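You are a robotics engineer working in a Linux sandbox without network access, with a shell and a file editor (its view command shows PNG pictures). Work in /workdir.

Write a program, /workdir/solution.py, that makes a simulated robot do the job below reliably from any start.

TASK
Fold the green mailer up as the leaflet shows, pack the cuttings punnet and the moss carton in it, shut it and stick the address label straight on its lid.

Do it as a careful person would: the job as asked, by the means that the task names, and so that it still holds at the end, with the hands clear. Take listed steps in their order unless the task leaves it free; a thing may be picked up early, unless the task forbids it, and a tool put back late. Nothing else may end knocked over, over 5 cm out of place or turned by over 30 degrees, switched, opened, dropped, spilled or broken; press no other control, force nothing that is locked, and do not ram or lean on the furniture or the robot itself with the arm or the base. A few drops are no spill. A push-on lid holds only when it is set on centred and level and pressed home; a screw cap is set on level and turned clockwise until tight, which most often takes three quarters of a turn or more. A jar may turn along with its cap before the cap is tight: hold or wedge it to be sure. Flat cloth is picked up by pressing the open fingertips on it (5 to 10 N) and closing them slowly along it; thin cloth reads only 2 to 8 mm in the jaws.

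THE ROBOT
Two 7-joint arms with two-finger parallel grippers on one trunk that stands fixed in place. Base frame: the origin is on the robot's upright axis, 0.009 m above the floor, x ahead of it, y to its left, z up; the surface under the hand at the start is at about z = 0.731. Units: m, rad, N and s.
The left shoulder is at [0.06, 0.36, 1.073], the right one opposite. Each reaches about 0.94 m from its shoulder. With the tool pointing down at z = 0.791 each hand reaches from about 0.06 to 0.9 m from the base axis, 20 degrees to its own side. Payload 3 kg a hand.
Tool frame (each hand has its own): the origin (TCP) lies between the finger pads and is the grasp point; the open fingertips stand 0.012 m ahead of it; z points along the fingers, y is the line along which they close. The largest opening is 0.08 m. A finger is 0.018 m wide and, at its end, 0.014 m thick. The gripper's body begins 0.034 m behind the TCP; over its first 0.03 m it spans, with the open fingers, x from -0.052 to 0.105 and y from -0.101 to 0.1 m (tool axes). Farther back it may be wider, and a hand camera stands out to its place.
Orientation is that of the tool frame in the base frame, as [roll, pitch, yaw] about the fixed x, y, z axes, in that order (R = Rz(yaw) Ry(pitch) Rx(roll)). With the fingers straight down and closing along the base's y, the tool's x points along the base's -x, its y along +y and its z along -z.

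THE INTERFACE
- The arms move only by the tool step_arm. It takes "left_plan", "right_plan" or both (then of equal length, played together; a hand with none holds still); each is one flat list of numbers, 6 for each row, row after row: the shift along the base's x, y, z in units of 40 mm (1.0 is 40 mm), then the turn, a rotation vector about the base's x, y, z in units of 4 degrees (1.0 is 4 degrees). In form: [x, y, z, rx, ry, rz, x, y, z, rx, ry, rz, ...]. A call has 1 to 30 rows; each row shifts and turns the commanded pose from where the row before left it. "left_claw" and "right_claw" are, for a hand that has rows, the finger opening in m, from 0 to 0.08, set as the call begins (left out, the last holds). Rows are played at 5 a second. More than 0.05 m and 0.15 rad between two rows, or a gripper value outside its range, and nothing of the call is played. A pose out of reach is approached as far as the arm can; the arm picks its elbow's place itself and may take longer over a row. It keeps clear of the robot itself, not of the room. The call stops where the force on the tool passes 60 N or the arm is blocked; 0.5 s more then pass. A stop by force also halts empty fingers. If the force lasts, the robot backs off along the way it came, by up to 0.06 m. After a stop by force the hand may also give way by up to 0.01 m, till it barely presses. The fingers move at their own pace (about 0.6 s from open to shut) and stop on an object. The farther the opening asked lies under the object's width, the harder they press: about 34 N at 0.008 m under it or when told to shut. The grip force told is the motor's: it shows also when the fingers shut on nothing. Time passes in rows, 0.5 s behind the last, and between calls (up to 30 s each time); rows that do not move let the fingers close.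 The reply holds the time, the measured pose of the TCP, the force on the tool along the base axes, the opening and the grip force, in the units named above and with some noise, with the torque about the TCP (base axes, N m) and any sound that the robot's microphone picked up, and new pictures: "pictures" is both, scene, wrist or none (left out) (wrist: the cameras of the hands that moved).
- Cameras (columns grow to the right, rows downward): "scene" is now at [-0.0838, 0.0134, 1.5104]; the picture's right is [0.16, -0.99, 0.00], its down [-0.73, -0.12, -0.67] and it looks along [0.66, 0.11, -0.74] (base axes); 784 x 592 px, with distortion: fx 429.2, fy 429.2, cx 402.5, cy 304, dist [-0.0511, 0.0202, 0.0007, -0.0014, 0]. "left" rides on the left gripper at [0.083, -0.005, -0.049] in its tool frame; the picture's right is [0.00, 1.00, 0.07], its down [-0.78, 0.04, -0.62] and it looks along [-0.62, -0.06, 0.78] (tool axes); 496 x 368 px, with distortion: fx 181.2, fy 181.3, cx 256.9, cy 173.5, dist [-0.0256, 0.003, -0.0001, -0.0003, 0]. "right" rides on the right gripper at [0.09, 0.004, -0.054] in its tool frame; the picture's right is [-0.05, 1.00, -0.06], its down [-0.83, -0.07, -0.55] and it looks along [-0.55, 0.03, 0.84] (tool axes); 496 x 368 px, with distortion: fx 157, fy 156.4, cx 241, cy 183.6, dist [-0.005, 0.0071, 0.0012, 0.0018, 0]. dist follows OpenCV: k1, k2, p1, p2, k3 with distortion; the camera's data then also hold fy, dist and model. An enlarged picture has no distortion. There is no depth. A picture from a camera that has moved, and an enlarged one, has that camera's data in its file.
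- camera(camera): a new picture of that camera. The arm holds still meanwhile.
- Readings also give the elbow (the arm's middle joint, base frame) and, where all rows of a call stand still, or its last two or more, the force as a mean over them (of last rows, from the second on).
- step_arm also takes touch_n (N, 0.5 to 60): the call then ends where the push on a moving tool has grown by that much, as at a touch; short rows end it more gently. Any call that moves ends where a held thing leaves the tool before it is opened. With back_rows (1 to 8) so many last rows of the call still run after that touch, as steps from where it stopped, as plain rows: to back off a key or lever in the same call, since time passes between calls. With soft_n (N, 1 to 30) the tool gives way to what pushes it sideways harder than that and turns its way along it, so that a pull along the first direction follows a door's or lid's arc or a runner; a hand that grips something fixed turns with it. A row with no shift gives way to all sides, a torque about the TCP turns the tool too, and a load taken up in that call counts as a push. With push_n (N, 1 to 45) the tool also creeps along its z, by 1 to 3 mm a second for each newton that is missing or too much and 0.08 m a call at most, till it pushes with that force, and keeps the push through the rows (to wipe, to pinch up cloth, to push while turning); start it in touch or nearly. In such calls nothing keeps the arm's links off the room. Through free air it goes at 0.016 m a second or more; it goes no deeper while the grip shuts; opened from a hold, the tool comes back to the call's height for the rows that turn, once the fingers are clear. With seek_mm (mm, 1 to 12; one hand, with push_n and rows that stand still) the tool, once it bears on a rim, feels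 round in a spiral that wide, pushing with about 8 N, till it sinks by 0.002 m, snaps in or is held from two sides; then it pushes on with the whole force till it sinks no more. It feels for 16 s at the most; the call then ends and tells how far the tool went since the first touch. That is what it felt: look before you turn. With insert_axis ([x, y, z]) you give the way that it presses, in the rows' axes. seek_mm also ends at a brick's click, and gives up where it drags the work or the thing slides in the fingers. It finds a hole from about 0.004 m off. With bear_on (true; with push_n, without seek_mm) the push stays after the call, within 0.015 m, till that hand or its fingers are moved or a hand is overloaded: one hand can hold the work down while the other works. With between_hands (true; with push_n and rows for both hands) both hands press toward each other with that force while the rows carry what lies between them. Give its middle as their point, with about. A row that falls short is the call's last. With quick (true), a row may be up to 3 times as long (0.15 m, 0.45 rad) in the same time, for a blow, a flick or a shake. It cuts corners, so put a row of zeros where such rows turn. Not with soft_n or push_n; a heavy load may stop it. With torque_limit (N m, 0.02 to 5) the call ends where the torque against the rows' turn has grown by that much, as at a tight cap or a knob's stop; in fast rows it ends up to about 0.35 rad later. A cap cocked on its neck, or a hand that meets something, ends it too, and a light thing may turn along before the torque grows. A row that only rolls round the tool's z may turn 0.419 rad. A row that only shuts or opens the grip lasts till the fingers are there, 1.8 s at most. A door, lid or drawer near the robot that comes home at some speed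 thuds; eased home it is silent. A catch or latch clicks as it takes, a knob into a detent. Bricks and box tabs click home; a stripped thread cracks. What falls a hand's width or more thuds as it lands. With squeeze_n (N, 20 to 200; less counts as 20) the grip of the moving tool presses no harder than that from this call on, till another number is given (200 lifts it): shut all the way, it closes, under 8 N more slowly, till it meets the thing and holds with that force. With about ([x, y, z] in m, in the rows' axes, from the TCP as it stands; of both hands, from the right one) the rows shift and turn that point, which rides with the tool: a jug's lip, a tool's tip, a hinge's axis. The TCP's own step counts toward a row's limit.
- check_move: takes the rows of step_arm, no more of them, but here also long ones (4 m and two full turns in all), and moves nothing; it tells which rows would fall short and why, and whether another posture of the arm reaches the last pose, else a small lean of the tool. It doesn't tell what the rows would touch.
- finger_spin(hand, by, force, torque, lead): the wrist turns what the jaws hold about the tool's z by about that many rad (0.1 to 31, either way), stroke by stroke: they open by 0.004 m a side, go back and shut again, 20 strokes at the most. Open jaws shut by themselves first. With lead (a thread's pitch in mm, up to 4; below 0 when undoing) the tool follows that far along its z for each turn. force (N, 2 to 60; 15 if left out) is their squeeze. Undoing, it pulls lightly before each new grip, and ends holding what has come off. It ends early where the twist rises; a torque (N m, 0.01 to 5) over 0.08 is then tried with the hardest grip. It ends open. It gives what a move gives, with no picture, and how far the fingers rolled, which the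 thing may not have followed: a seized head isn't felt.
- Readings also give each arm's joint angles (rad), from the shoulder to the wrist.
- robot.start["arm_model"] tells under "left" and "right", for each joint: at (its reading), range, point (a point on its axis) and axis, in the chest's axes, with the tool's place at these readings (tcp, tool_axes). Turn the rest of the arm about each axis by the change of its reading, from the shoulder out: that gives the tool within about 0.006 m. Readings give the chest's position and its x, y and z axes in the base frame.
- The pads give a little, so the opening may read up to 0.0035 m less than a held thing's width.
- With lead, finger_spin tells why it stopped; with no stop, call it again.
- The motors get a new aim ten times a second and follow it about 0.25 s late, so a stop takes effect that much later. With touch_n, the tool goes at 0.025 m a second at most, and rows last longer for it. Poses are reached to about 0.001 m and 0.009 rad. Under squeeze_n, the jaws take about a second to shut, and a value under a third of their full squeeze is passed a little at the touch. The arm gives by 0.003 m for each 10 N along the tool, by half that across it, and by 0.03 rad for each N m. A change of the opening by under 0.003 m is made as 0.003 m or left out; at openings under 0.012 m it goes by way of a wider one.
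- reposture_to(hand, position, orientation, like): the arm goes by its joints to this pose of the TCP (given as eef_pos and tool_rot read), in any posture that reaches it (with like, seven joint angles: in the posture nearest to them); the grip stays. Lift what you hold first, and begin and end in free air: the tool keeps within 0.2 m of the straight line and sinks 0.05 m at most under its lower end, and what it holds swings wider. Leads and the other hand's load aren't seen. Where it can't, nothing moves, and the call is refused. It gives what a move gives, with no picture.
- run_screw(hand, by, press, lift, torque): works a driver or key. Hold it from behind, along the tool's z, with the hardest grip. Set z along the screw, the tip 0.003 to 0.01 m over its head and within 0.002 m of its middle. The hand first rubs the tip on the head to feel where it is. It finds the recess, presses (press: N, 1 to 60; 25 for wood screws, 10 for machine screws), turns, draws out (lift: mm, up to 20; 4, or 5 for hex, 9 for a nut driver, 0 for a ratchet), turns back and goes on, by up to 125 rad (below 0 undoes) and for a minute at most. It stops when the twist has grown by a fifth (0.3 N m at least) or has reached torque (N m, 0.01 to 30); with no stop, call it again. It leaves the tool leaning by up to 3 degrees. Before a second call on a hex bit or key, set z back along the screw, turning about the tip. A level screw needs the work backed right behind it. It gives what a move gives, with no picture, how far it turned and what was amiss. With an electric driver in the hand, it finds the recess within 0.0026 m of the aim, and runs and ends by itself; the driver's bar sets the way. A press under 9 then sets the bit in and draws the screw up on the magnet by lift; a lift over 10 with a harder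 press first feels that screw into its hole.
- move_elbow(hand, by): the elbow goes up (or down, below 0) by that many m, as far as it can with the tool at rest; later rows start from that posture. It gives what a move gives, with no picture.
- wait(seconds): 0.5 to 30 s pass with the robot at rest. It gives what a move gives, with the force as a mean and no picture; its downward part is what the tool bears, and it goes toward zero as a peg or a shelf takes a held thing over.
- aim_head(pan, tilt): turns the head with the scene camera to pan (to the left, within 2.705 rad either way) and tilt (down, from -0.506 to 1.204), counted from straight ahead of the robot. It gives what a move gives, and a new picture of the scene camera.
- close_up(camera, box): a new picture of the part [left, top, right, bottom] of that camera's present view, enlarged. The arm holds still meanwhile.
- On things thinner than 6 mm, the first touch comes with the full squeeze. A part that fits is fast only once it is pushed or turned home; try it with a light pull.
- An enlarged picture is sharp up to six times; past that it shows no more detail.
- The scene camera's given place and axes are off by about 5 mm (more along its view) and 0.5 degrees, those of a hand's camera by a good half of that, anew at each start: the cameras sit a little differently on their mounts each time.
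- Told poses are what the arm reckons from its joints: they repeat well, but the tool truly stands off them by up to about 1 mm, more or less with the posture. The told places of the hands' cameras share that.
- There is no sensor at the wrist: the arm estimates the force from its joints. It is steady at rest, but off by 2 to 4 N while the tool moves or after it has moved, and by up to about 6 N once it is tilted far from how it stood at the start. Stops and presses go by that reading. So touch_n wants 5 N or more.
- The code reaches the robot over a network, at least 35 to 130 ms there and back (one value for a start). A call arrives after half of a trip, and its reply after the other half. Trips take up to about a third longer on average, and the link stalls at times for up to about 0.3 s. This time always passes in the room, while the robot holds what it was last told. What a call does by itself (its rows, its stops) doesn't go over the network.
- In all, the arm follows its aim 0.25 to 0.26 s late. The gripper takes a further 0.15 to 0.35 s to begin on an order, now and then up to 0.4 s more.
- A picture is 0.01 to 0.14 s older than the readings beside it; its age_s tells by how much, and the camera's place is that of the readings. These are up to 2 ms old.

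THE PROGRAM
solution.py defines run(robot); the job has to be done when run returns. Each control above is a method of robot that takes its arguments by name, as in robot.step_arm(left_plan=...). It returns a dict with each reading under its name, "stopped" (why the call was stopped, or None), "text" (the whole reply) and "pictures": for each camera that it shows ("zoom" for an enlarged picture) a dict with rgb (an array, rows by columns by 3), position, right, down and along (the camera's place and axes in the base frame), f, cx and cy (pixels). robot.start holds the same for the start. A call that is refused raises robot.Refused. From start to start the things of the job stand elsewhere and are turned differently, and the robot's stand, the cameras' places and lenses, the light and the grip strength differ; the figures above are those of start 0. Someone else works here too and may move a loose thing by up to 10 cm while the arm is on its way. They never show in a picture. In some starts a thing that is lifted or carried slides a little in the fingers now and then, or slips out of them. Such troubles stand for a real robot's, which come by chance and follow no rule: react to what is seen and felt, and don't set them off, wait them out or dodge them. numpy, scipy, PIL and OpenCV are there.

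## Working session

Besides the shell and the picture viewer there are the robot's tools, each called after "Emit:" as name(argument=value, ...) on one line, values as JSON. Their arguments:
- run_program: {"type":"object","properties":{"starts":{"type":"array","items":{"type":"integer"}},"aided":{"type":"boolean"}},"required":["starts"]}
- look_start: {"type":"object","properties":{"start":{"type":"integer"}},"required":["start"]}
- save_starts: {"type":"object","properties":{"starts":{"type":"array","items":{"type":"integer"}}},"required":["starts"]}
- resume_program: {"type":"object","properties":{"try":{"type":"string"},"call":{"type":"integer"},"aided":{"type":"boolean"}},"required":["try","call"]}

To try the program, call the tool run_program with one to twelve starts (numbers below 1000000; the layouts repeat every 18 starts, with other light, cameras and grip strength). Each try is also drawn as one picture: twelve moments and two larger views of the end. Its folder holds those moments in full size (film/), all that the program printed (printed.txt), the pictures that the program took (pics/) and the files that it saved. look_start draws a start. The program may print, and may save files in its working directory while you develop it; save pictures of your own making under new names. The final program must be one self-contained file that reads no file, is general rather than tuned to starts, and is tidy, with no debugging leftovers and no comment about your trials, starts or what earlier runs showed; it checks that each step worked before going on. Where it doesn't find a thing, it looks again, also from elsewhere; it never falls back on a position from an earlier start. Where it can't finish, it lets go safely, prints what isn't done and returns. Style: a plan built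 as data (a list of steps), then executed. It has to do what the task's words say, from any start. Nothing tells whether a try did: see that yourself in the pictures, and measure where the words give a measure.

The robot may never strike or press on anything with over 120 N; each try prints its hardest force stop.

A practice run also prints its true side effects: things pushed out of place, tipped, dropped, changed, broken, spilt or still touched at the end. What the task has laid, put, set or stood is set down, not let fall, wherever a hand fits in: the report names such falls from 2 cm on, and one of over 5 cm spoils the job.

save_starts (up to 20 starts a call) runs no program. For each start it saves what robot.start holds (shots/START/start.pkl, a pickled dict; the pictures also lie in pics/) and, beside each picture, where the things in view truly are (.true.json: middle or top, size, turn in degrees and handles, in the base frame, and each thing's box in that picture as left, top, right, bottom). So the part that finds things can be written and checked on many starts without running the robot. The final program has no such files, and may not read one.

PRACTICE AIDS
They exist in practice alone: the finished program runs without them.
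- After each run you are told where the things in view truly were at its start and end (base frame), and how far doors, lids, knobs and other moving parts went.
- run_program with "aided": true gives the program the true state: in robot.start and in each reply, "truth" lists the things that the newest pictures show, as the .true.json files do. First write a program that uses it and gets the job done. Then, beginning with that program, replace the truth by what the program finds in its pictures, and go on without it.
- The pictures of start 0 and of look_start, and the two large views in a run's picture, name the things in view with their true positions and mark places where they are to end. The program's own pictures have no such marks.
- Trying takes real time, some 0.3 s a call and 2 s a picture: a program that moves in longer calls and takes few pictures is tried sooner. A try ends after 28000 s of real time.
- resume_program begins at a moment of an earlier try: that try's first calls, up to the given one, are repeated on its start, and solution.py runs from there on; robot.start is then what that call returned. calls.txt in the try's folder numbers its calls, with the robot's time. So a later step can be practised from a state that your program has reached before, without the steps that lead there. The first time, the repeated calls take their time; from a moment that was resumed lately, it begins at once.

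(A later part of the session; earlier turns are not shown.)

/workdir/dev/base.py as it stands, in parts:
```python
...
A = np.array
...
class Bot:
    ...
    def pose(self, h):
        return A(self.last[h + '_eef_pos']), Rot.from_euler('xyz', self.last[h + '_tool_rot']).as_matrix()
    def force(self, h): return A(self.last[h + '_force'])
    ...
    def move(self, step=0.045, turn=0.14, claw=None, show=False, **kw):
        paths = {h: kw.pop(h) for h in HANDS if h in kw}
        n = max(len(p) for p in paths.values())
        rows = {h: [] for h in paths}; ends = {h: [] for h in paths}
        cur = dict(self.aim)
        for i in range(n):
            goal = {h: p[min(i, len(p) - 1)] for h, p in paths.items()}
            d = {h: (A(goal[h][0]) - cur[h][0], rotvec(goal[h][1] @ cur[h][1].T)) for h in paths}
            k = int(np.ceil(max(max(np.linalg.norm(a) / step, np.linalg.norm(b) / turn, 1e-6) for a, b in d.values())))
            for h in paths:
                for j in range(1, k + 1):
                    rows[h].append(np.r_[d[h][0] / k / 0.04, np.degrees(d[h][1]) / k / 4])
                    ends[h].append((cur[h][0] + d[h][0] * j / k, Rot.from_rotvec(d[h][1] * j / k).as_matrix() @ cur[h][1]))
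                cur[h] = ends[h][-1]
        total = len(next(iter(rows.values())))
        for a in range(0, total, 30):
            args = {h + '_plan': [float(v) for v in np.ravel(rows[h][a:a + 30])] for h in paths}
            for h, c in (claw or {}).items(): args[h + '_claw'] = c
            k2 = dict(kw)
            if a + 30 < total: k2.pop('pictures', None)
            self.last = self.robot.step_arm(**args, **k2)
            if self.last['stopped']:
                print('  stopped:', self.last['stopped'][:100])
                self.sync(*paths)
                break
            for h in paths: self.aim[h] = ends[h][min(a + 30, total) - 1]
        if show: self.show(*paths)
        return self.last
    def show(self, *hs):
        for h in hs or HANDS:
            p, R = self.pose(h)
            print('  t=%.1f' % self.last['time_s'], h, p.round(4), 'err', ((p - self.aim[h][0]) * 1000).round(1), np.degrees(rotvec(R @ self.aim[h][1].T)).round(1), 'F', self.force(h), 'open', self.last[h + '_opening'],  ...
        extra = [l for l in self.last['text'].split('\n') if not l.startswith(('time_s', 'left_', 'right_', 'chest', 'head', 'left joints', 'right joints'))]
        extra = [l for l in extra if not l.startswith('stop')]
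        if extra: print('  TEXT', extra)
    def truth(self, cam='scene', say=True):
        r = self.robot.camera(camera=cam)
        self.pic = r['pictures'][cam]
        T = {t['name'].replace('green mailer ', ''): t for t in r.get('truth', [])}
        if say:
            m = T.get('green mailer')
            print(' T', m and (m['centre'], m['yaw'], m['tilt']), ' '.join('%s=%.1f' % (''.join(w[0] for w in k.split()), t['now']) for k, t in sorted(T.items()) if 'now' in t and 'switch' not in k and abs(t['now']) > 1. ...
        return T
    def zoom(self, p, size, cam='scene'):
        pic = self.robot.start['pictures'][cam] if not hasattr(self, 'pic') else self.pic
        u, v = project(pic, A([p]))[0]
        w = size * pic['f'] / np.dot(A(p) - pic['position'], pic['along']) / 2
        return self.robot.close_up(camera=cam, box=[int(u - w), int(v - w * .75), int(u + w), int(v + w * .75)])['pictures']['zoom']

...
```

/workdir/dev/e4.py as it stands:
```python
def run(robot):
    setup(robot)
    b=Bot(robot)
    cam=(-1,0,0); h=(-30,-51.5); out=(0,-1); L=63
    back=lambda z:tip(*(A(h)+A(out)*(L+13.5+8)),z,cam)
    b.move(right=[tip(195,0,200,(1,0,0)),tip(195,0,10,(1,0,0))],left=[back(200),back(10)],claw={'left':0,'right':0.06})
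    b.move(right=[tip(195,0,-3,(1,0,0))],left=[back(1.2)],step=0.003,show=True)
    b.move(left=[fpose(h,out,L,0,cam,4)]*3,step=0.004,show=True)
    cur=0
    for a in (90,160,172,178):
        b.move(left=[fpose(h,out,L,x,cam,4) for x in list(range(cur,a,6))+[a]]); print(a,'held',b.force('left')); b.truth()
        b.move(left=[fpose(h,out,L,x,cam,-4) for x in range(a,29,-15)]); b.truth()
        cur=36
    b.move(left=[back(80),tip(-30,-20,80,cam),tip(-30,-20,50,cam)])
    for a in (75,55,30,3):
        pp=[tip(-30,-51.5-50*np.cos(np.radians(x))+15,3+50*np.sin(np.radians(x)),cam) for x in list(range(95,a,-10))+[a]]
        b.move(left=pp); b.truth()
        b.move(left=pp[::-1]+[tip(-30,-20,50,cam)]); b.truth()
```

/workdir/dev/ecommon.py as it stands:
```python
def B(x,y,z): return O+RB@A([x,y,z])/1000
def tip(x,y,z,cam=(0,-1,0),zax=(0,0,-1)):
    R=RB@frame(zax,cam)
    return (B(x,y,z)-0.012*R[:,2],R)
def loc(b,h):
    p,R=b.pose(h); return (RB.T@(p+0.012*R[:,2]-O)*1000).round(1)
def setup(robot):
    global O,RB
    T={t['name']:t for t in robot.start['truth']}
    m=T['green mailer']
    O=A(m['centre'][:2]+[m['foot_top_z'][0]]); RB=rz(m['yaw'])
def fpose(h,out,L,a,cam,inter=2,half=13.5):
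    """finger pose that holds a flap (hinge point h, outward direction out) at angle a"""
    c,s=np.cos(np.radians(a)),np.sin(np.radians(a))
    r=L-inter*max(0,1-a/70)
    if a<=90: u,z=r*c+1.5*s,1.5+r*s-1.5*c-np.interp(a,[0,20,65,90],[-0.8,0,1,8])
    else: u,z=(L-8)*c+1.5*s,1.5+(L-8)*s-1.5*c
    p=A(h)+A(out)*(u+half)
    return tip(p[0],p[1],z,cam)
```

View /workdir/runs/007_start1/film.png

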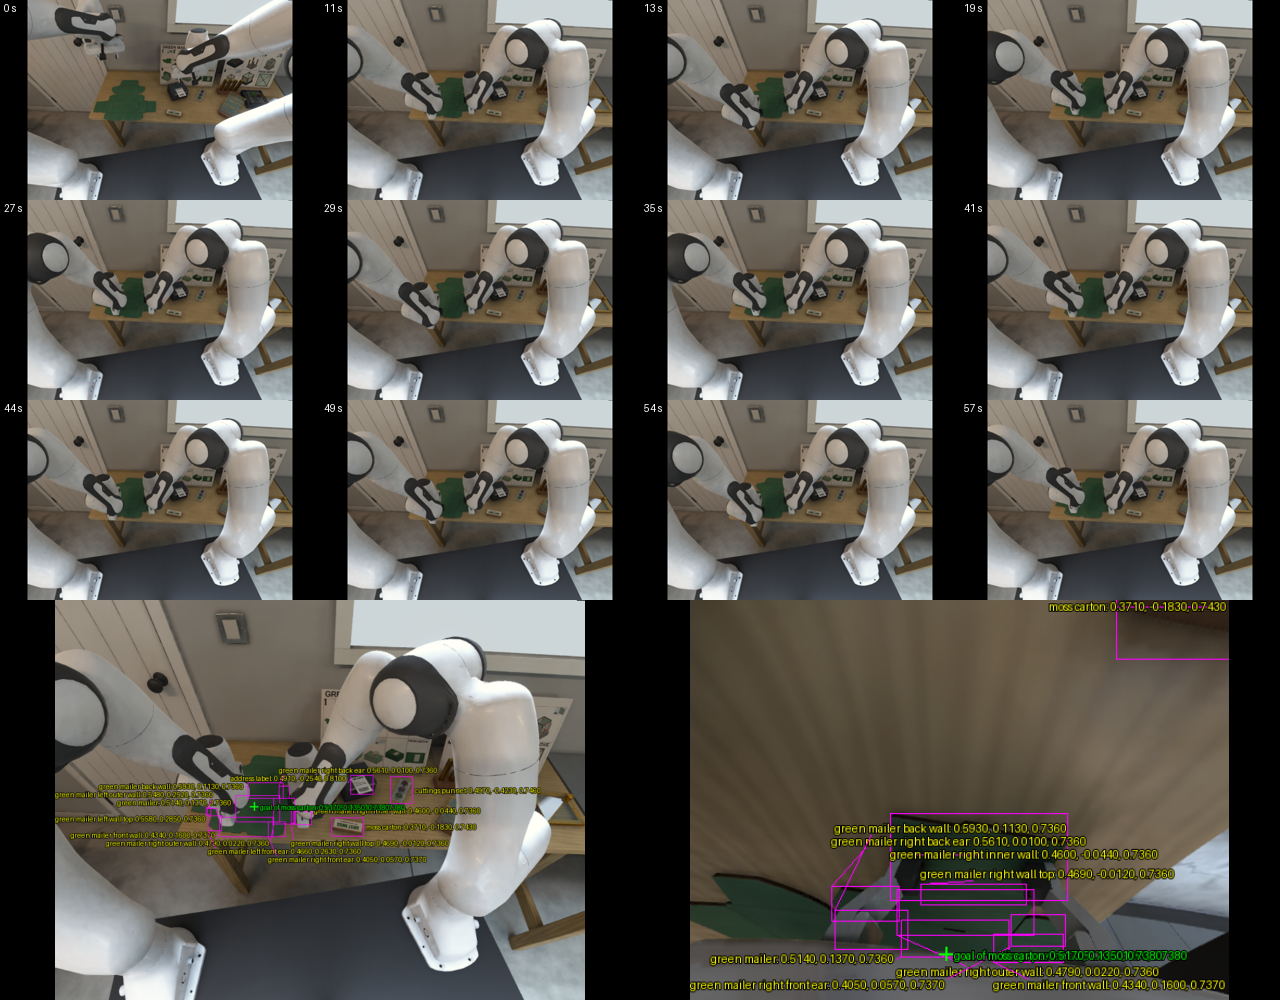

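```bash
cd /workdir && python3 - <<'E'
s=open('dev/e4.py').read()
s=s.replace("h=(-30,-51.5)","h=(-65,-51.5); z=(-.26,0,-.966)").replace("tip(-30,","tip(-65,")
s=s.replace("tip(195,0,200,(1,0,0))","tip(70,32,200,(1,0,0),z)").replace("tip(195,0,10,(1,0,0))","tip(70,32,12,(1,0,0),z)").replace("tip(195,0,-3,(1,0,0))","tip(70,32,-1,(1,0,0),z)").replace("'right':0.06","'right':0.0")
s=s.replace("""    cur=0
""","""    b.move(left=[fpose(h,out,L,x,cam,3) for x in range(0,46,5)]); b.truth()
    b.move(left=[back(40)]); b.truth()
    b.move(right=[tip(70,32,15,(1,0,0),z),tip(195,0,15,(1,0,0)),tip(195,0,10,(1,0,0))],left=[back(1.2)],claw={'right':0.06})
    b.move(right=[tip(195,0,-3,(1,0,0))],step=0.003)
    cur=12
""").replace("tip(70,32,","tip(70,10,")
open('dev/e4.py','w').write(s)
E
cat dev/base.py dev/ecommon.py dev/e4.py > solution.py
```

```text
(no output)
```

Emit:
run_program(starts=[1], aided=true)

```text
start 1: the program ran to its end; ended at 64 s after 42 calls; force stops 0; side effects: pk box right inner is still touched; picture: runs/009_start1/film.png
truly, at the start (base frame, m): green mailer middle [0.487, 0.145, 0.736], turned -99.0 degrees; cuttings punnet middle [0.497, -0.423, 0.746], turned -39.0 degrees; green mailer inside top [0.491, 0.144, 0.738], turned -99.0 degrees; moss carton middle [0.371, -0.183, 0.743], turned 68.0 degrees; address label middle [0.491, -0.254, 0.81], turned -81.0 degrees; label feeder middle [0.536, -0.247, 0.772], turned -81.0 degrees; mailer leaflet middle [0.689, -0.357, 0.876], turned -103.0 degrees; light switch rocker middle [0.873, 0.11, 1.188], turned to 7.0 degrees (shut -7.0, open 7.0); green mailer right inner wall middle [0.457, -0.042, 0.736], turned to -0.0 degrees (shut 90.0, open 0.0); green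 mailer back wall middle [0.57, 0.131, 0.736], turned to -0.0 degrees (shut 90.0, open 0.0); green mailer left back ear middle [0.585, 0.238, 0.736], turned to 0.0 degrees (shut 90.0, open 0.0); green mailer lid middle [0.65, 0.118, 0.736], turned to -0.0 degrees (shut 90.0, open 0.0); green mailer left lid wing middle [0.666, 0.217, 0.736], turned to 0.0 degrees (shut 90.0, open 0.0); green mailer right wall top middle [0.463, -0.008, 0.736], turned to -0.0 degrees (shut 90.0, open 0.0); clear pane middle [0.295, -0.527, 0.793], turned -138.0 degrees; green mailer left outer wall middle [0.507, 0.263, 0.736], turned to -0.0 degrees (shut 90.0, open 0.0)
truly, at the end (base frame, m): green mailer middle [0.489, 0.146, 0.736], turned -99.0 degrees; cuttings punnet middle [0.497, -0.423, 0.746], turned -39.0 degrees; green mailer inside top [0.493, 0.145, 0.738], turned -99.0 degrees; moss carton middle [0.371, -0.183, 0.743], turned 68.0 degrees; address label middle [0.491, -0.254, 0.81], turned -81.0 degrees; green mailer right inner wall middle [0.459, -0.04, 0.736], turned to 0.1 degrees (shut 90.0, open 0.0); green mailer right wall top middle [0.464, -0.007, 0.736], turned to -0.1 degrees (shut 90.0, open 0.0); green mailer right outer wall middle [0.47, 0.027, 0.736], turned to -0.0 degrees (shut 90.0, open 0.0); green mailer left outer wall middle [0.509, 0.264, 0.736], turned to 0.0 degrees (shut 90.0, open 0.0); green mailer left front ear middle [0.426, 0.265, 0.737], turned to -0.0 degrees (shut 90.0, open 0.0); green mailer front wall middle [0.408, 0.159, 0.737], turned to 1.2 degrees (shut 90.0, open 0.0); green mailer left wall top middle [0.514, 0.299, 0.736], turned to -0.0 degrees (shut 90.0, open 0.0); green mailer right front ear middle [0.391, 0.053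, 0.737], turned to 0.0 degrees (shut 90.0, open 0.0); green mailer right back ear middle [0.552, 0.026, 0.736], turned to 0.0 degrees (shut 90.0, open 0.0); green mailer left back ear middle [0.587, 0.239, 0.736], turned to 0.0 degrees (shut 90.0, open 0.0); green mailer back wall middle [0.571, 0.132, 0.736], turned to -0.0 degrees (shut 90.0, open 0.0)
truly, parts that move: light switch rocker turns from -7 (shut) to 7 (open) degrees: 7 at the start, 7 to 7 on the way, 7 at the end; green mailer right inner wall turns from 90 (shut) to 0 (open) degrees: -0 at the start, -0 to 0.1 on the way, 0.1 at the end; green mailer back wall turns from 90 (shut) to 0 (open) degrees: -0 at the start, -0 to -0 on the way, -0 at the end; green mailer left back ear turns from 90 (shut) to 0 (open) degrees: 0 at the start, 0 to 0 on the way, 0 at the end; green mailer lid turns from 90 (shut) to 0 (open) degrees: -0 at the start, -0 to -0 on the way, -0 at the end; green mailer left lid wing turns from 90 (shut) to 0 (open) degrees: 0 at the start, 0 to 0 on the way, 0 at the end; green mailer right wall top turns from 90 (shut) to 0 (open) degrees: -0 at the start, -0.1 to -0 on the way, -0.1 at the end; green mailer left outer wall turns from 90 (shut) to 0 (open) degrees: -0 at the start, -0 to -0 on the way, 0 at the end
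  t=6.0 left [0.3623 0.2311 0.7484] err [-0.5  0.6  0.2] [0.2 0.1 0.1] F [-1.7 -0.9  0.9] open 0.0 27.7
  t=6.0 right [0.4866 0.0727 0.7516] err [1.2 1.5 6. ] [-0.  -0.3 -0.1] F [-0.1 -2.3 16. ] open 0.0 26.8
  t=7.8 left [0.3735 0.2294 0.7479] err [-1.2  0.8  0.1] [0.3 0.2 0.2] F [-3.8  2.   1.8] open 0.0 27.7
 T ([0.489, 0.145, 0.736], -99.0, 0) 
 T ([0.489, 0.145, 0.736], -99.0, 0) 
90 held [-1.   0.   0.3]
 T ([0.489, 0.146, 0.736], -99.0, 0) 
 T ([0.489, 0.146, 0.736], -99.0, 0) 
160 held [ 0.2 -0.1  0.4]
 T ([0.489, 0.146, 0.736], -99.0, 0) 
 T ([0.489, 0.146, 0.736], -99.0, 0) 
172 held [-1.  -1.4  0.3]
 T ([0.489, 0.146, 0.736], -99.0, 0) 
 T ([0.489, 0.146, 0.736], -99.0, 0) 
178 held [-1.  -1.3 -0.1]
 T ([0.489, 0.146, 0.736], -99.0, 0) 
 T ([0.489, 0.146, 0.736], -99.0, 0) 
 T ([0.489, 0.146, 0.736], -99.0, 0) 
 T ([0.489, 0.146, 0.736], -99.0, 0) 
 T ([0.489, 0.146, 0.736], -99.0, 0) 
 T ([0.489, 0.146, 0.736], -99.0, 0) 
 T ([0.489, 0.146, 0.736], -99.0, 0) 
 T ([0.489, 0.146, 0.736], -99.0, 0) 
 T ([0.489, 0.146, 0.736], -99.0, 0) 
 T ([0.489, 0.146, 0.736], -99.0, 0)
```

```bash
cd /workdir && cat > dev/e5.py <<'E'
def run(robot):
    setup(robot)
    b=Bot(robot)
    cam=(-1,0,0); h=(-55,-51.5); out=(0,-1); L=63; z=(-.26,0,-.966)
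    back=lambda z:tip(*(A(h)+A(out)*(L+13.5+8)),z,cam)
    b.move(right=[tip(70,0,200,(1,0,0),z),tip(70,0,12,(1,0,0),z)],left=[back(200),back(10)],claw={'left':0,'right':0.06})
    b.move(right=[tip(70,0,-3,(1,0,0),z)],left=[back(1.2)],step=0.003)
    def mf():
        return (RB.T@A(b.last['left_mean force'])).round(2)[1:],(RB.T@A(b.last['right_force'])).round(1)[1:]
    for i in (-2,0,2,4,6):
        b.move(left=[fpose(h,out,L,0,cam,i)]*3,step=0.004); print(i,loc(b,'left')[1:],*mf())
    for a in (3,6,10,15,20,30,40,50):
        b.move(left=[fpose(h,out,L,a,cam,6)]*3); T=b.truth(say=False); print(a,loc(b,'left')[1:],*mf(),T.get('front wall',{}).get('now'),T['green mailer']['centre'])
    b.move(left=[back(40)]); b.truth()
    b.move(right=[tip(70,0,15,(1,0,0),z),tip(195,0,15,(1,0,0)),tip(195,0,10,(1,0,0))])
    b.move(right=[tip(195,0,-3,(1,0,0))],step=0.003)
    zz=(0,.707,-.707); cc=(0,1,1)
    b.move(left=[back(100),tip(-55,-140,60,(0,-1,-1),zz),tip(-55,-140,-20,(0,-1,-1),zz),tip(-55,-105,-20,(0,-1,-1),zz)])
    b.move(left=[tip(-55,-51.5-52*np.cos(np.radians(a))-5,52*np.sin(np.radians(a))-8,(0,-1,-1),zz) for a in range(0,91,10)],step=.006);b.truth()
    b.move(left=[tip(-55,-150,45,(0,-1,-1),zz),tip(-55,-150,60,cam),back(30)]);b.truth()
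    cur=36
    for a in (160,172,178):
        b.move(left=[fpose(h,out,L,x,cam,4) for x in list(range(cur,a,6))+[a]]); print(a,'held',b.force('left')); b.truth()
        b.move(left=[fpose(h,out,L,x,cam,-4) for x in range(a,29,-15)]); b.truth()
    b.move(left=[back(80),tip(-55,-20,80,cam),tip(-55,-20,50,cam)])
    for a in (75,55,30,3):
        pp=[tip(-55,-51.5-50*np.cos(np.radians(x))+15,3+50*np.sin(np.radians(x)),cam) for x in list(range(95,a,-10))+[a]]
        b.move(left=pp); b.truth()
        b.move(left=pp[::-1]+[tip(-55,-20,50,cam)]); b.truth()
E
cat dev/base.py dev/ecommon.py dev/e5.py > solution.py
```

```text
(no output)
```

Emit:
run_program(starts=[1], aided=true)

```text
start 1: the program ran to its end; ended at 77 s after 61 calls; force stops 0; side effects: pk box right inner is still touched; picture: runs/010_start1/film.png
truly, at the start (base frame, m): green mailer middle [0.487, 0.145, 0.736], turned -99.0 degrees; cuttings punnet middle [0.497, -0.423, 0.746], turned -39.0 degrees; green mailer inside top [0.491, 0.144, 0.738], turned -99.0 degrees; moss carton middle [0.371, -0.183, 0.743], turned 68.0 degrees; address label middle [0.491, -0.254, 0.81], turned -81.0 degrees; label feeder middle [0.536, -0.247, 0.772], turned -81.0 degrees; mailer leaflet middle [0.689, -0.357, 0.876], turned -103.0 degrees; light switch rocker middle [0.873, 0.11, 1.188], turned to 7.0 degrees (shut -7.0, open 7.0); green mailer right inner wall middle [0.457, -0.042, 0.736], turned to -0.0 degrees (shut 90.0, open 0.0); green mailer back wall middle [0.57, 0.131, 0.736], turned to -0.0 degrees (shut 90.0, open 0.0); green mailer left back ear middle [0.585, 0.238, 0.736], turned to 0.0 degrees (shut 90.0, open 0.0); green mailer lid middle [0.65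, 0.118, 0.736], turned to -0.0 degrees (shut 90.0, open 0.0); green mailer left lid wing middle [0.666, 0.217, 0.736], turned to 0.0 degrees (shut 90.0, open 0.0); green mailer right wall top middle [0.463, -0.008, 0.736], turned to -0.0 degrees (shut 90.0, open 0.0); clear pane middle [0.295, -0.527, 0.793], turned -138.0 degrees; green mailer left outer wall middle [0.507, 0.263, 0.736], turned to -0.0 degrees (shut 90.0, open 0.0)
truly, at the end (base frame, m): green mailer middle [0.491, 0.145, 0.736], turned -100.0 degrees; cuttings punnet middle [0.497, -0.423, 0.746], turned -39.0 degrees; green mailer inside top [0.495, 0.145, 0.738], turned -100.0 degrees; moss carton middle [0.371, -0.183, 0.743], turned 68.0 degrees; address label middle [0.491, -0.254, 0.81], turned -81.0 degrees; green mailer right inner wall middle [0.46, -0.041, 0.736], turned to 0.1 degrees (shut 90.0, open 0.0); green mailer right wall top middle [0.465, -0.007, 0.736], turned to -0.1 degrees (shut 90.0, open 0.0); green mailer right outer wall middle [0.471, 0.027, 0.736], turned to -0.0 degrees (shut 90.0, open 0.0); green mailer right front ear middle [0.393, 0.053, 0.736], turned to 0.0 degrees (shut 90.0, open 0.0); green mailer right back ear middle [0.554, 0.026, 0.736], turned to 0.1 degrees (shut 90.0, open 0.0); green mailer front wall middle [0.409, 0.159, 0.736], turned to 0.1 degrees (shut 90.0, open 0.0); green mailer left front ear middle [0.428, 0.265, 0.736], turned to -0.0 degrees (shut 90.0, open 0.0); green mailer left outer wall middle [0.511, 0.264, 0.736], turned to 0.0 degrees (shut 90.0, open 0.0); green mailer left wall top middle [0.517, 0.298, 0.736], turned to -0.0 degrees (shut 90.0, open 0.0); green mailer left back ear middle [0.589, 0.238, 0.736], turned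 to 0.0 degrees (shut 90.0, open 0.0); green mailer back wall middle [0.573, 0.132, 0.736], turned to -0.0 degrees (shut 90.0, open 0.0)
truly, parts that move: light switch rocker turns from -7 (shut) to 7 (open) degrees: 7 at the start, 7 to 7 on the way, 7 at the end; green mailer right inner wall turns from 90 (shut) to 0 (open) degrees: -0 at the start, -0 to 0.1 on the way, 0.1 at the end; green mailer back wall turns from 90 (shut) to 0 (open) degrees: -0 at the start, -0 to -0 on the way, -0 at the end; green mailer left back ear turns from 90 (shut) to 0 (open) degrees: 0 at the start, 0 to 0 on the way, 0 at the end; green mailer lid turns from 90 (shut) to 0 (open) degrees: -0 at the start, -0 to -0 on the way, -0 at the end; green mailer left lid wing turns from 90 (shut) to 0 (open) degrees: 0 at the start, 0 to 0 on the way, 0 at the end; green mailer right wall top turns from 90 (shut) to 0 (open) degrees: -0 at the start, -0.1 to -0 on the way, -0.1 at the end; green mailer left outer wall turns from 90 (shut) to 0 (open) degrees: -0 at the start, -0 to -0 on the way, 0 at the end
-2 [-130.    1.] [-1.68  0.08] [ 0.3 20.9]
0 [-127.9    1.1] [-0.2   0.36] [ 0.3 20.9]
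2 [-126.3    1.2] [-0.55  0.35] [ 0.3 20.9]
4 [-125.1    1.4] [-3.34  0.82] [ 1.  20.1]
6 [-123.9    1.2] [-5.38  1.65] [ 2.6 19.4]
3 [-123.8    3.4] [-3.86 -0.66] [ 2.6 19.5] 2.1 [0.49, 0.145, 0.736]
6 [-123.7    5.7] [-4.49 -1.2 ] [ 2.7 19.4] 4.4 [0.49, 0.145, 0.736]
10 [-123.1    9.8] [-3.39 -0.91] [ 2.7 19.4] 7.2 [0.49, 0.145, 0.736]
15 [-121.7   16.1] [1.37 1.73] [ 2.6 19.5] 0.1 [0.49, 0.145, 0.736]
20 [-121.    20.5] [0.16 0.8 ] [ 2.6 19.4] 0.1 [0.49, 0.145, 0.736]
30 [-117.5   30.3] [-1.15  0.02] [ 2.6 19.3] 0.1 [0.49, 0.145, 0.736]
40 [-112.9   39. ] [-0.44  0.01] [ 2.6 19.3] 0.1 [0.49, 0.145, 0.736]
50 [-106.    47.1] [ 0.66 -0.2 ] [ 2.7 19.4] 0.1 [0.49, 0.145, 0.736]
 T ([0.49, 0.145, 0.736], -100.0, 0) 
 T ([0.49, 0.146, 0.736], -99.0, 0) 
 T ([0.49, 0.146, 0.736], -99.0, 0) 
160 held [-1.9  0.7  1.5]
 T ([0.49, 0.146, 0.736], -99.0, 0) 
 T ([0.49, 0.146, 0.736], -99.0, 0) 
172 held [ 0.  -1.   0.4]
 T ([0.49, 0.146, 0.736], -99.0, 0) 
 T ([0.49, 0.146, 0.736], -99.0, 0) 
178 held [0.7 1.  0.5]
 T ([0.49, 0.146, 0.736], -99.0, 0) 
 T ([0.49, 0.146, 0.736], -99.0, 0) 
 T ([0.491, 0.145, 0.736], -100.0, 0) 
 T ([0.491, 0.145, 0.736], -100.0, 0) 
 T ([0.491, 0.145, 0.736], -100.0, 0) 
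 T ([0.491, 0.145, 0.736], -100.0, 0) 
 T ([0.491, 0.145, 0.736], -100.0, 0) 
 T ([0.491, 0.145, 0.736], -100.0, 0) 
 T ([0.491, 0.145, 0.736], -100.0, 0) 
 T ([0.491, 0.145, 0.736], -100.0, 0)
```

```bash
cd /workdir && python3 - <<'E'
s=open('dev/base.py').read()
s=s.replace("""            for h in paths: self.aim[h] = ends[h][min(a + 30, total) - 1]
""","""            for h in paths: self.aim[h] = ends[h][min(a + 30, total) - 1]
            extra = [l for l in self.last['text'].split('\\n') if not l.startswith(('time_s', 'left_', 'right_', 'chest', 'head', 'left joints', 'right joints', 'stop'))]
            if extra or any(np.linalg.norm(self.pose(h)[0] - self.aim[h][0]) > 0.012 for h in paths):
                self.show(*paths); print([self.last[h + '_joint angles'] for h in paths])
""")
open('dev/base.py','w').write(s)
s=open('dev/e5.py').read()
a=s.index("    for i in (-2,0"); b=s.index("    b.move(left=[back(40)])")
s=s[:a]+"""    def low(a,i):
        p,R=fpose(h,out,L,a,cam,i); return (p-[0,0,0.008],R)
    b.move(left=[back(-7)])
    for i in (-2,2,6):
        b.move(left=[low(0,i)]*3,step=0.004); print(i,loc(b,'left')[1:],*mf())
    for a in (6,12,20,30,40,50,60):
        b.move(left=[low(a,6)]*3); T=b.truth(say=False); print(a,loc(b,'left')[1:],*mf(),T.get('front wall',{}).get('now'),T['green mailer']['centre'])
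"""+s[b:]
a=s.index("    zz=(0"); b=s.index("    cur=36")
s=s[:a]+s[b:]
s=s.replace("for a in (160,172,178):","b.move(left=[back(5),low(20,0),low(30,4)])\n    for a in (90,160,172,178):")
open('dev/e5.py','w').write(s)
E
cat dev/base.py dev/ecommon.py dev/e5.py > solution.py
```

```text
(no output)
```

Emit:
run_program(starts=[1], aided=true)

```text
start 1: the program ran to its end; ended at 74 s after 58 calls; force stops 0; side effects: pk box right inner is still touched; picture: runs/011_start1/film.png
truly, at the start (base frame, m): green mailer middle [0.487, 0.145, 0.736], turned -99.0 degrees; cuttings punnet middle [0.497, -0.423, 0.746], turned -39.0 degrees; green mailer inside top [0.491, 0.144, 0.738], turned -99.0 degrees; moss carton middle [0.371, -0.183, 0.743], turned 68.0 degrees; address label middle [0.491, -0.254, 0.81], turned -81.0 degrees; label feeder middle [0.536, -0.247, 0.772], turned -81.0 degrees; mailer leaflet middle [0.689, -0.357, 0.876], turned -103.0 degrees; light switch rocker middle [0.873, 0.11, 1.188], turned to 7.0 degrees (shut -7.0, open 7.0); green mailer right inner wall middle [0.457, -0.042, 0.736], turned to -0.0 degrees (shut 90.0, open 0.0); green mailer back wall middle [0.57, 0.131, 0.736], turned to -0.0 degrees (shut 90.0, open 0.0); green mailer left back ear middle [0.585, 0.238, 0.736], turned to 0.0 degrees (shut 90.0, open 0.0); green mailer lid middle [0.65, 0.118, 0.736], turned to -0.0 degrees (shut 90.0, open 0.0); green mailer left lid wing middle [0.666, 0.217, 0.736], turned to 0.0 degrees (shut 90.0, open 0.0); green mailer right wall top middle [0.463, -0.008, 0.736], turned to -0.0 degrees (shut 90.0, open 0.0); clear pane middle [0.295, -0.527, 0.793], turned -138.0 degrees; green mailer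 left outer wall middle [0.507, 0.263, 0.736], turned to -0.0 degrees (shut 90.0, open 0.0)
truly, at the end (base frame, m): green mailer middle [0.491, 0.146, 0.736], turned -100.0 degrees; cuttings punnet middle [0.497, -0.423, 0.746], turned -39.0 degrees; green mailer inside top [0.495, 0.145, 0.738], turned -100.0 degrees; moss carton middle [0.371, -0.183, 0.743], turned 68.0 degrees; address label middle [0.491, -0.254, 0.81], turned -81.0 degrees; green mailer right inner wall middle [0.457, -0.04, 0.736], turned to 0.1 degrees (shut 90.0, open 0.0); green mailer right wall top middle [0.464, -0.007, 0.736], turned to -0.1 degrees (shut 90.0, open 0.0); green mailer right outer wall middle [0.47, 0.028, 0.736], turned to -0.0 degrees (shut 90.0, open 0.0); green mailer front wall middle [0.411, 0.16, 0.743], turned to 12.3 degrees (shut 90.0, open 0.0); green mailer left outer wall middle [0.513, 0.264, 0.736], turned to 0.2 degrees (shut 90.0, open 0.0); green mailer left front ear middle [0.431, 0.266, 0.743], turned to -0.0 degrees (shut 90.0, open 0.0); green mailer right front ear middle [0.392, 0.054, 0.743], turned to -0.2 degrees (shut 90.0, open 0.0); green mailer right back ear middle [0.552, 0.025, 0.737], turned to 1.3 degrees (shut 90.0, open 0.0); green mailer left wall top middle [0.519, 0.298, 0.736], turned to -0.1 degrees (shut 90.0, open 0.0); green mailer left back ear middle [0.591, 0.237, 0.736], turned to 0.2 degrees (shut 90.0, open 0.0); green mailer back wall middle [0.573, 0.131, 0.736], turned to -0.0 degrees (shut 90.0, open 0.0)
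truly, parts that move: light switch rocker turns from -7 (shut) to 7 (open) degrees: 7 at the start, 7 to 7 on the way, 7 at the end; green mailer right inner wall turns from 90 (shut) to 0 (open) degrees: -0 at the start, -0 to 0.1 on the way, 0.1 at the end; green mailer back wall turns from 90 (shut) to 0 (open) degrees: -0 at the start, -0 to 0.4 on the way, -0 at the end; green mailer left back ear turns from 90 (shut) to 0 (open) degrees: 0 at the start, 0 to 0.2 on the way, 0.2 at the end; green mailer lid turns from 90 (shut) to 0 (open) degrees: -0 at the start, -0 to -0 on the way, -0 at the end; green mailer left lid wing turns from 90 (shut) to 0 (open) degrees: 0 at the start, 0 to 0 on the way, 0 at the end; green mailer right wall top turns from 90 (shut) to 0 (open) degrees: -0 at the start, -0.1 to -0 on the way, -0.1 at the end; green mailer left outer wall turns from 90 (shut) to 0 (open) degrees: -0 at the start, -0 to 0.2 on the way, 0.2 at the end
-2 [-130.4   -7.2] [-1.07  1.1 ] [ 0.6 19.7]
2 [-126.3   -6.8] [-0.52  0.79] [ 0.7 19.6]
6 [-123.5   -7.1] [-4.6   0.63] [ 3.  18.5]
6 [-123.4   -1.6] [-3.39 -2.08] [ 2.9 18.5] 4.9 [0.49, 0.146, 0.736]
12 [-122.6    3.8] [-2.42 -2.83] [ 3.  18.9] 8.0 [0.491, 0.146, 0.737]
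20 [-121.1   11.5] [-4.15 -2.66] [ 3.3 19.4] 10.9 [0.491, 0.146, 0.74]
30 [-118.7   21.2] [-6.32 -0.97] [ 3.9 20. ] 15.5 [0.492, 0.145, 0.743]
40 [-113.4   30.4] [-5.22  0.23] [ 4.9 19.4] 24.7 [0.493, 0.146, 0.743]
50 [-107.2   39.2] [-5.24 -1.17] [ 5.2 18.8] 37.1 [0.493, 0.146, 0.741]
60 [-98.6  45.6] [-6.31 -1.  ] [ 5.6 18.6] 48.0 [0.493, 0.145, 0.739]
 T ([0.492, 0.146, 0.736], -101.0, 0) fw=20.6
90 held [-0.6 -2.1  0.1]
 T ([0.492, 0.146, 0.736], -100.0, 0) fw=20.9
 T ([0.492, 0.146, 0.736], -100.0, 0) fw=20.9
160 held [-0.1 -0.6  0. ]
 T ([0.492, 0.146, 0.736], -100.0, 0) fw=20.9
 T ([0.492, 0.146, 0.736], -100.0, 0) fw=20.9
172 held [-0.7  0.4  0.8]
 T ([0.492, 0.146, 0.736], -100.0, 0) fw=20.9
 T ([0.492, 0.146, 0.736], -100.0, 0) fw=20.9
178 held [-1.  -0.7 -0.3]
 T ([0.492, 0.146, 0.736], -100.0, 0) fw=20.9
 T ([0.492, 0.146, 0.736], -100.0, 0) fw=20.9
 T ([0.492, 0.146, 0.736], -100.0, 0) fw=20.9
 T ([0.492, 0.146, 0.736], -100.0, 0) fw=20.9
 T ([0.492, 0.146, 0.736], -100.0, 0) fw=20.9
 T ([0.492, 0.146, 0.736], -100.0, 0) fw=20.9
 T ([0.492, 0.146, 0.736], -100.0, 0) fw=20.9
 T ([0.492, 0.146, 0.736], -100.0, 0) fw=20.9
 T ([0.491, 0.146, 0.736], -100.0, 0) fw=2.5
 T ([0.491, 0.146, 0.736], -100.0, 0) fw=12.3
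```

```bash
cd /workdir
cat > dev/e6.py <<'E'
def run(robot):
    setup(robot)
    b=Bot(robot)
    cam=(-1,0,0)
    def F(h='left'): return (RB.T@b.force(h)).round(1)
    b.move(right=[tip(195,0,200,(1,0,0)),tip(195,0,10,(1,0,0))],left=[tip(-20,0,200,cam),tip(-20,0,10,cam)],claw={'left':0,'right':0.06})
    b.move(left=[tip(-20,0,-5,cam)],step=0.003); print('press',F())
    b.move(left=[tip(0,0,-5,cam)],step=0.003); print('drag+',F(),loc(b,'left'))
    b.move(left=[tip(-24,0,-5,cam)],step=0.003); print('drag-',F(),loc(b,'left'))
    b.move(left=[tip(-20,0,-1,cam)],right=[tip(195,0,-7,(1,0,0))],step=0.003)
    b.move(left=[tip(0,0,-1,cam)],step=0.003); print('rub+',F(),loc(b,'left'),F('right'))
    b.move(left=[tip(-24,0,-1,cam)],step=0.003); print('rub-',F(),loc(b,'left'),F('right'))
    b.move(left=[tip(-20,0,30,cam),tip(20,295,30,cam),tip(20,295,6,cam)])
    b.move(left=[tip(20,295,.5,cam)],step=.003)
    T=b.truth()
    for y in (287,285,283,281):
        b.move(left=[tip(20,y,.5,cam)]*2,step=.003); print(y,F())
    def P(a):
        r=np.interp(a,[0,3,10,30,60,90,180],[216,215.3,213.5,212,210,203,203]); c,s=np.cos(np.radians(a)),np.sin(np.radians(a))
        return tip(20,51.5+r*c+13.5,0.5+r*s,cam)
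    b.move(left=[P(a) for a in range(1,16)]); print(F());b.truth()
    b.move(left=[P(a) for a in range(18,61,3)]); print(F());b.truth()
    b.move(left=[P(a) for a in range(64,121,4)]); print(F());b.truth()
    b.move(left=[P(a) for a in range(124,173,4)]); print(F());b.truth()
    b.move(left=[tip(20,-80,20,cam),tip(20,0,9,cam)],step=.01); print(F());b.truth()
    b.move(left=[tip(20,-135,25,cam)]+[P(a) for a in range(168,71,-4)]+[tip(-250,100,250,cam)]); b.truth()
    b.zoom(B(0,0,60),.45)
    # back-bending of the back wall
    b.move(left=[tip(20,0,260,cam),tip(20,0,195,cam)])
    def Q(a): return tip(20,51.5+195*np.cos(np.radians(a))-15,3+195*np.sin(np.radians(a)),cam)
    for a in (78,65,45,10):
        pp=[Q(x) for x in list(range(100,a,-5))+[a]]
        b.move(left=pp); b.truth()
        b.move(left=pp[::-1]+[Q(108)]); b.truth()
    b.move(left=[tip(-60,-125,195,cam),tip(-60,-122,10,cam)])
    b.move(left=[tip(-60,-122,-4,cam)],step=.002,touch_n=15); print(F(),loc(b,'left')); b.truth()
E
cat dev/base.py dev/ecommon.py dev/e6.py > solution.py
```

```text
(no output)
```

Emit:
run_program(starts=[1], aided=true)

```text
start 1: the program ran to its end; ended at 86 s after 48 calls; force stops 0; side effects: pk box front is still touched; pk box right inner is still touched; picture: runs/012_start1/film.png
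truly, at the start (base frame, m): green mailer middle [0.487, 0.145, 0.736], turned -99.0 degrees; cuttings punnet middle [0.497, -0.423, 0.746], turned -39.0 degrees; green mailer inside top [0.491, 0.144, 0.738], turned -99.0 degrees; moss carton middle [0.371, -0.183, 0.743], turned 68.0 degrees; address label middle [0.491, -0.254, 0.81], turned -81.0 degrees; label feeder middle [0.536, -0.247, 0.772], turned -81.0 degrees; mailer leaflet middle [0.689, -0.357, 0.876], turned -103.0 degrees; light switch rocker middle [0.873, 0.11, 1.188], turned to 7.0 degrees (shut -7.0, open 7.0); green mailer right inner wall middle [0.457, -0.042, 0.736], turned to -0.0 degrees (shut 90.0, open 0.0); green mailer back wall middle [0.57, 0.131, 0.736], turned to -0.0 degrees (shut 90.0, open 0.0); green mailer left back ear middle [0.585, 0.238, 0.736], turned to 0.0 degrees (shut 90.0, open 0.0); green mailer lid middle [0.65, 0.118, 0.736], turned to -0.0 degrees (shut 90.0, open 0.0); green mailer left lid wing middle [0.666, 0.217, 0.736], turned to 0.0 degrees (shut 90.0, open 0.0); green mailer right wall top middle [0.463, -0.008, 0.736], turned to -0.0 degrees (shut 90.0, open 0.0); clear pane middle [0.295, -0.527, 0.793], turned -138.0 degrees; green mailer left outer wall middle [0.507, 0.263, 0.736], turned to -0.0 degrees (shut 90.0, open 0.0)
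truly, at the end (base frame, m): green mailer middle [0.491, 0.147, 0.738], turned -99.0 degrees; cuttings punnet middle [0.497, -0.423, 0.746], turned -39.0 degrees; green mailer inside top [0.495, 0.147, 0.74], turned -99.0 degrees; moss carton middle [0.371, -0.183, 0.743], turned 68.0 degrees; address label middle [0.491, -0.254, 0.81], turned -81.0 degrees; green mailer right inner wall middle [0.461, -0.039, 0.736], turned to 1.0 degrees (shut 90.0, open 0.0); green mailer right wall top middle [0.466, -0.006, 0.736], turned to 0.9 degrees (shut 90.0, open 0.0); green mailer left front ear middle [0.428, 0.267, 0.737], turned to 0.6 degrees (shut 90.0, open 0.0); green mailer front wall middle [0.41, 0.161, 0.737], turned to -2.3 degrees (shut 90.0, open 0.0); green mailer right outer wall middle [0.472, 0.029, 0.737], turned to -2.0 degrees (shut 90.0, open 0.0); green mailer right front ear middle [0.393, 0.054, 0.738], turned to 1.2 degrees (shut 90.0, open 0.0); green mailer right back ear middle [0.554, 0.028, 0.738], turned to 1.1 degrees (shut 90.0, open 0.0); green mailer left outer wall middle [0.511, 0.266, 0.738], turned to -0.4 degrees (shut 90.0, open 0.0); green mailer left wall top middle [0.516, 0.3, 0.737], turned to -0.1 degrees (shut 90.0, open 0.0); green mailer left inner wall middle [0.522, 0.334, 0.737], turned to -0.1 degrees (shut 90.0, open 0.0); green mailer right lid wing middle [0.637, 0.022, 0.744], turned to -0.0 degrees (shut 90.0, open 0.0)
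truly, parts that move: light switch rocker turns from -7 (shut) to 7 (open) degrees: 7 at the start, 7 to 7 on the way, 7 at the end; green mailer right inner wall turns from 90 (shut) to 0 (open) degrees: -0 at the start, -0 to 1 on the way, 1 at the end; green mailer back wall turns from 90 (shut) to 0 (open) degrees: -0 at the start, -1.2 to 5 on the way, -0.7 at the end; green mailer left back ear turns from 90 (shut) to 0 (open) degrees: 0 at the start, 0 to 0 on the way, -0 at the end; green mailer lid turns from 90 (shut) to 0 (open) degrees: -0 at the start, -0 to 12.2 on the way, 7.9 at the end; green mailer left lid wing turns from 90 (shut) to 0 (open) degrees: 0 at the start, 0 to 0 on the way, -0 at the end; green mailer right wall top turns from 90 (shut) to 0 (open) degrees: -0 at the start, -0.2 to 0.9 on the way, 0.9 at the end; green mailer left outer wall turns from 90 (shut) to 0 (open) degrees: -0 at the start, -0.5 to -0 on the way, -0.4 at the end
press [-1.9 -6.1 19.4]
drag+ [-4.1 -0.8 19.9] [-0.7  2.5  3.7]
drag- [ 5.3 -1.7 17.1] [-20.7   2.4   3.7]
rub+ [-7.3 -0.5 10. ] [-2.5  1.   3.7] [ 6.7 -0.8 21.5]
rub- [ 7.1 -1.6 10. ] [-19.3   1.    3.8] [-4.   1.7 18.4]
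 T ([0.493, 0.149, 0.736], -99.0, 0) 
287 [-0.7  3.7 -0.5]
285 [-1.7  6.4 -0.6]
283 [-3.7  8.8  0. ]
281 [-3.8 10.1  0.2]
[-3.1 10.1  1.7]
 T ([0.487, 0.148, 0.737], -98.0, 0) bw=5.0 l=12.2 tf=6.7
[ 1.4 -0.1  0.2]
 T ([0.49, 0.148, 0.738], -99.0, 0) l=7.9
[-0.8 -1.6  0.5]
 T ([0.49, 0.148, 0.737], -99.0, 0) 
[ 0.7 -0.2  0.8]
 T ([0.49, 0.148, 0.737], -99.0, 0) 
[0.5 0.1 0.1]
 T ([0.49, 0.148, 0.737], -99.0, 0) l=7.9
 T ([0.49, 0.148, 0.737], -99.0, 0) l=7.9
 T ([0.49, 0.148, 0.737], -99.0, 0) l=7.9
 T ([0.49, 0.148, 0.737], -99.0, 0) 
 T ([0.49, 0.148, 0.737], -99.0, 0) l=7.9
 T ([0.49, 0.148, 0.737], -99.0, 0) 
 T ([0.49, 0.148, 0.737], -99.0, 0) l=7.9
 T ([0.49, 0.148, 0.737], -99.0, 0) 
 T ([0.49, 0.148, 0.737], -99.0, 0) l=7.9
 T ([0.49, 0.148, 0.737], -99.0, 0) 
  stopped: stopped in row 8 (left hand): the force on the tool changed by as much as was asked; the commanded p
[ 1.6 -1.2  4.6] [ -58.1 -120.9    3. ]
 T ([0.491, 0.147, 0.738], -99.0, 0) fw=-2.3 row=-2.0
```

```bash
cd /workdir
cat > dev/e7.py <<'E'
def run(robot):
    global O,RB
    setup(robot)
    b=Bot(robot)
    cam=(-1,0,0); h=(-45,-51.5); out=(0,-1); L=63; z=(-.26,0,-.966)
    def F(h='left'): return (RB.T@b.force(h)).round(1)[1:]
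    back=lambda z:tip(*(A(h)+A(out)*(L+13.5+8)),z,cam)
    b.move(right=[tip(70,70,200,(1,0,0),z),tip(70,70,12,(1,0,0),z)],left=[back(200),back(10)],claw={'left':0,'right':0.07})
    b.move(right=[tip(70,70,-8,(1,0,0),z)],left=[back(-9)],step=0.003)
    def low(a,i=4):
        p,R=fpose(h,out,L,a,cam,i); return (p-[0,0,np.interp(a,[65,90],[0.009,0])],R)
    def go(a0,a1,i=4,say=True):
        b.move(left=[low(x,i) for x in np.linspace(a0,a1,int(abs(a1-a0)/6)+2)])
        if say: print(a1,F(),end=''); b.truth()
    b.move(left=[low(0)],step=.003)
    go(0,50); go(50,88); go(88,120); go(120,150); go(150,170); go(170,60,-4); go(60,178); go(178,184);go(184,60,-4)
    b.move(left=[back(80),tip(-45,-20,80,cam),tip(-45,-20,50,cam)])
    for a in (80,65,40,3):
        pp=[tip(-45,-51.5-50*np.cos(np.radians(x))+15,3+50*np.sin(np.radians(x)),cam) for x in list(range(95,a,-10))+[a]]
        b.move(left=pp); print(a,F(),end=''); b.truth()
        b.move(left=pp[::-1]+[tip(-45,-20,50,cam)]); b.truth()
    b.move(left=[tip(-45,-20,90,cam),back(90),back(10)])
    go(24,100); go(100,30,-4)
    b.move(left=[back(90),tip(-180,0,90,cam),tip(-180,0,10,cam)],right=[tip(70,70,50,(1,0,0),z),tip(70,0,50,(1,0,0),z),tip(70,0,12,(1,0,0),z)])
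    b.move(right=[tip(70,0,-3,(1,0,0),z)],step=.003)
    b.move(right=[tip(-10,0,-3,(1,0,0),z)],left=[tip(-285,0,10,cam)],step=.01)
    for zz in (-8,-20,-35):
        b.move(left=[tip(-285,0,zz,cam)],step=.003,touch_n=10); print(F(),end=''); b.truth()
    b.move(left=[tip(-285,0,20,cam)]); b.truth()
E
cat dev/base.py dev/ecommon.py dev/e7.py > solution.py
```

```text
(no output)
```

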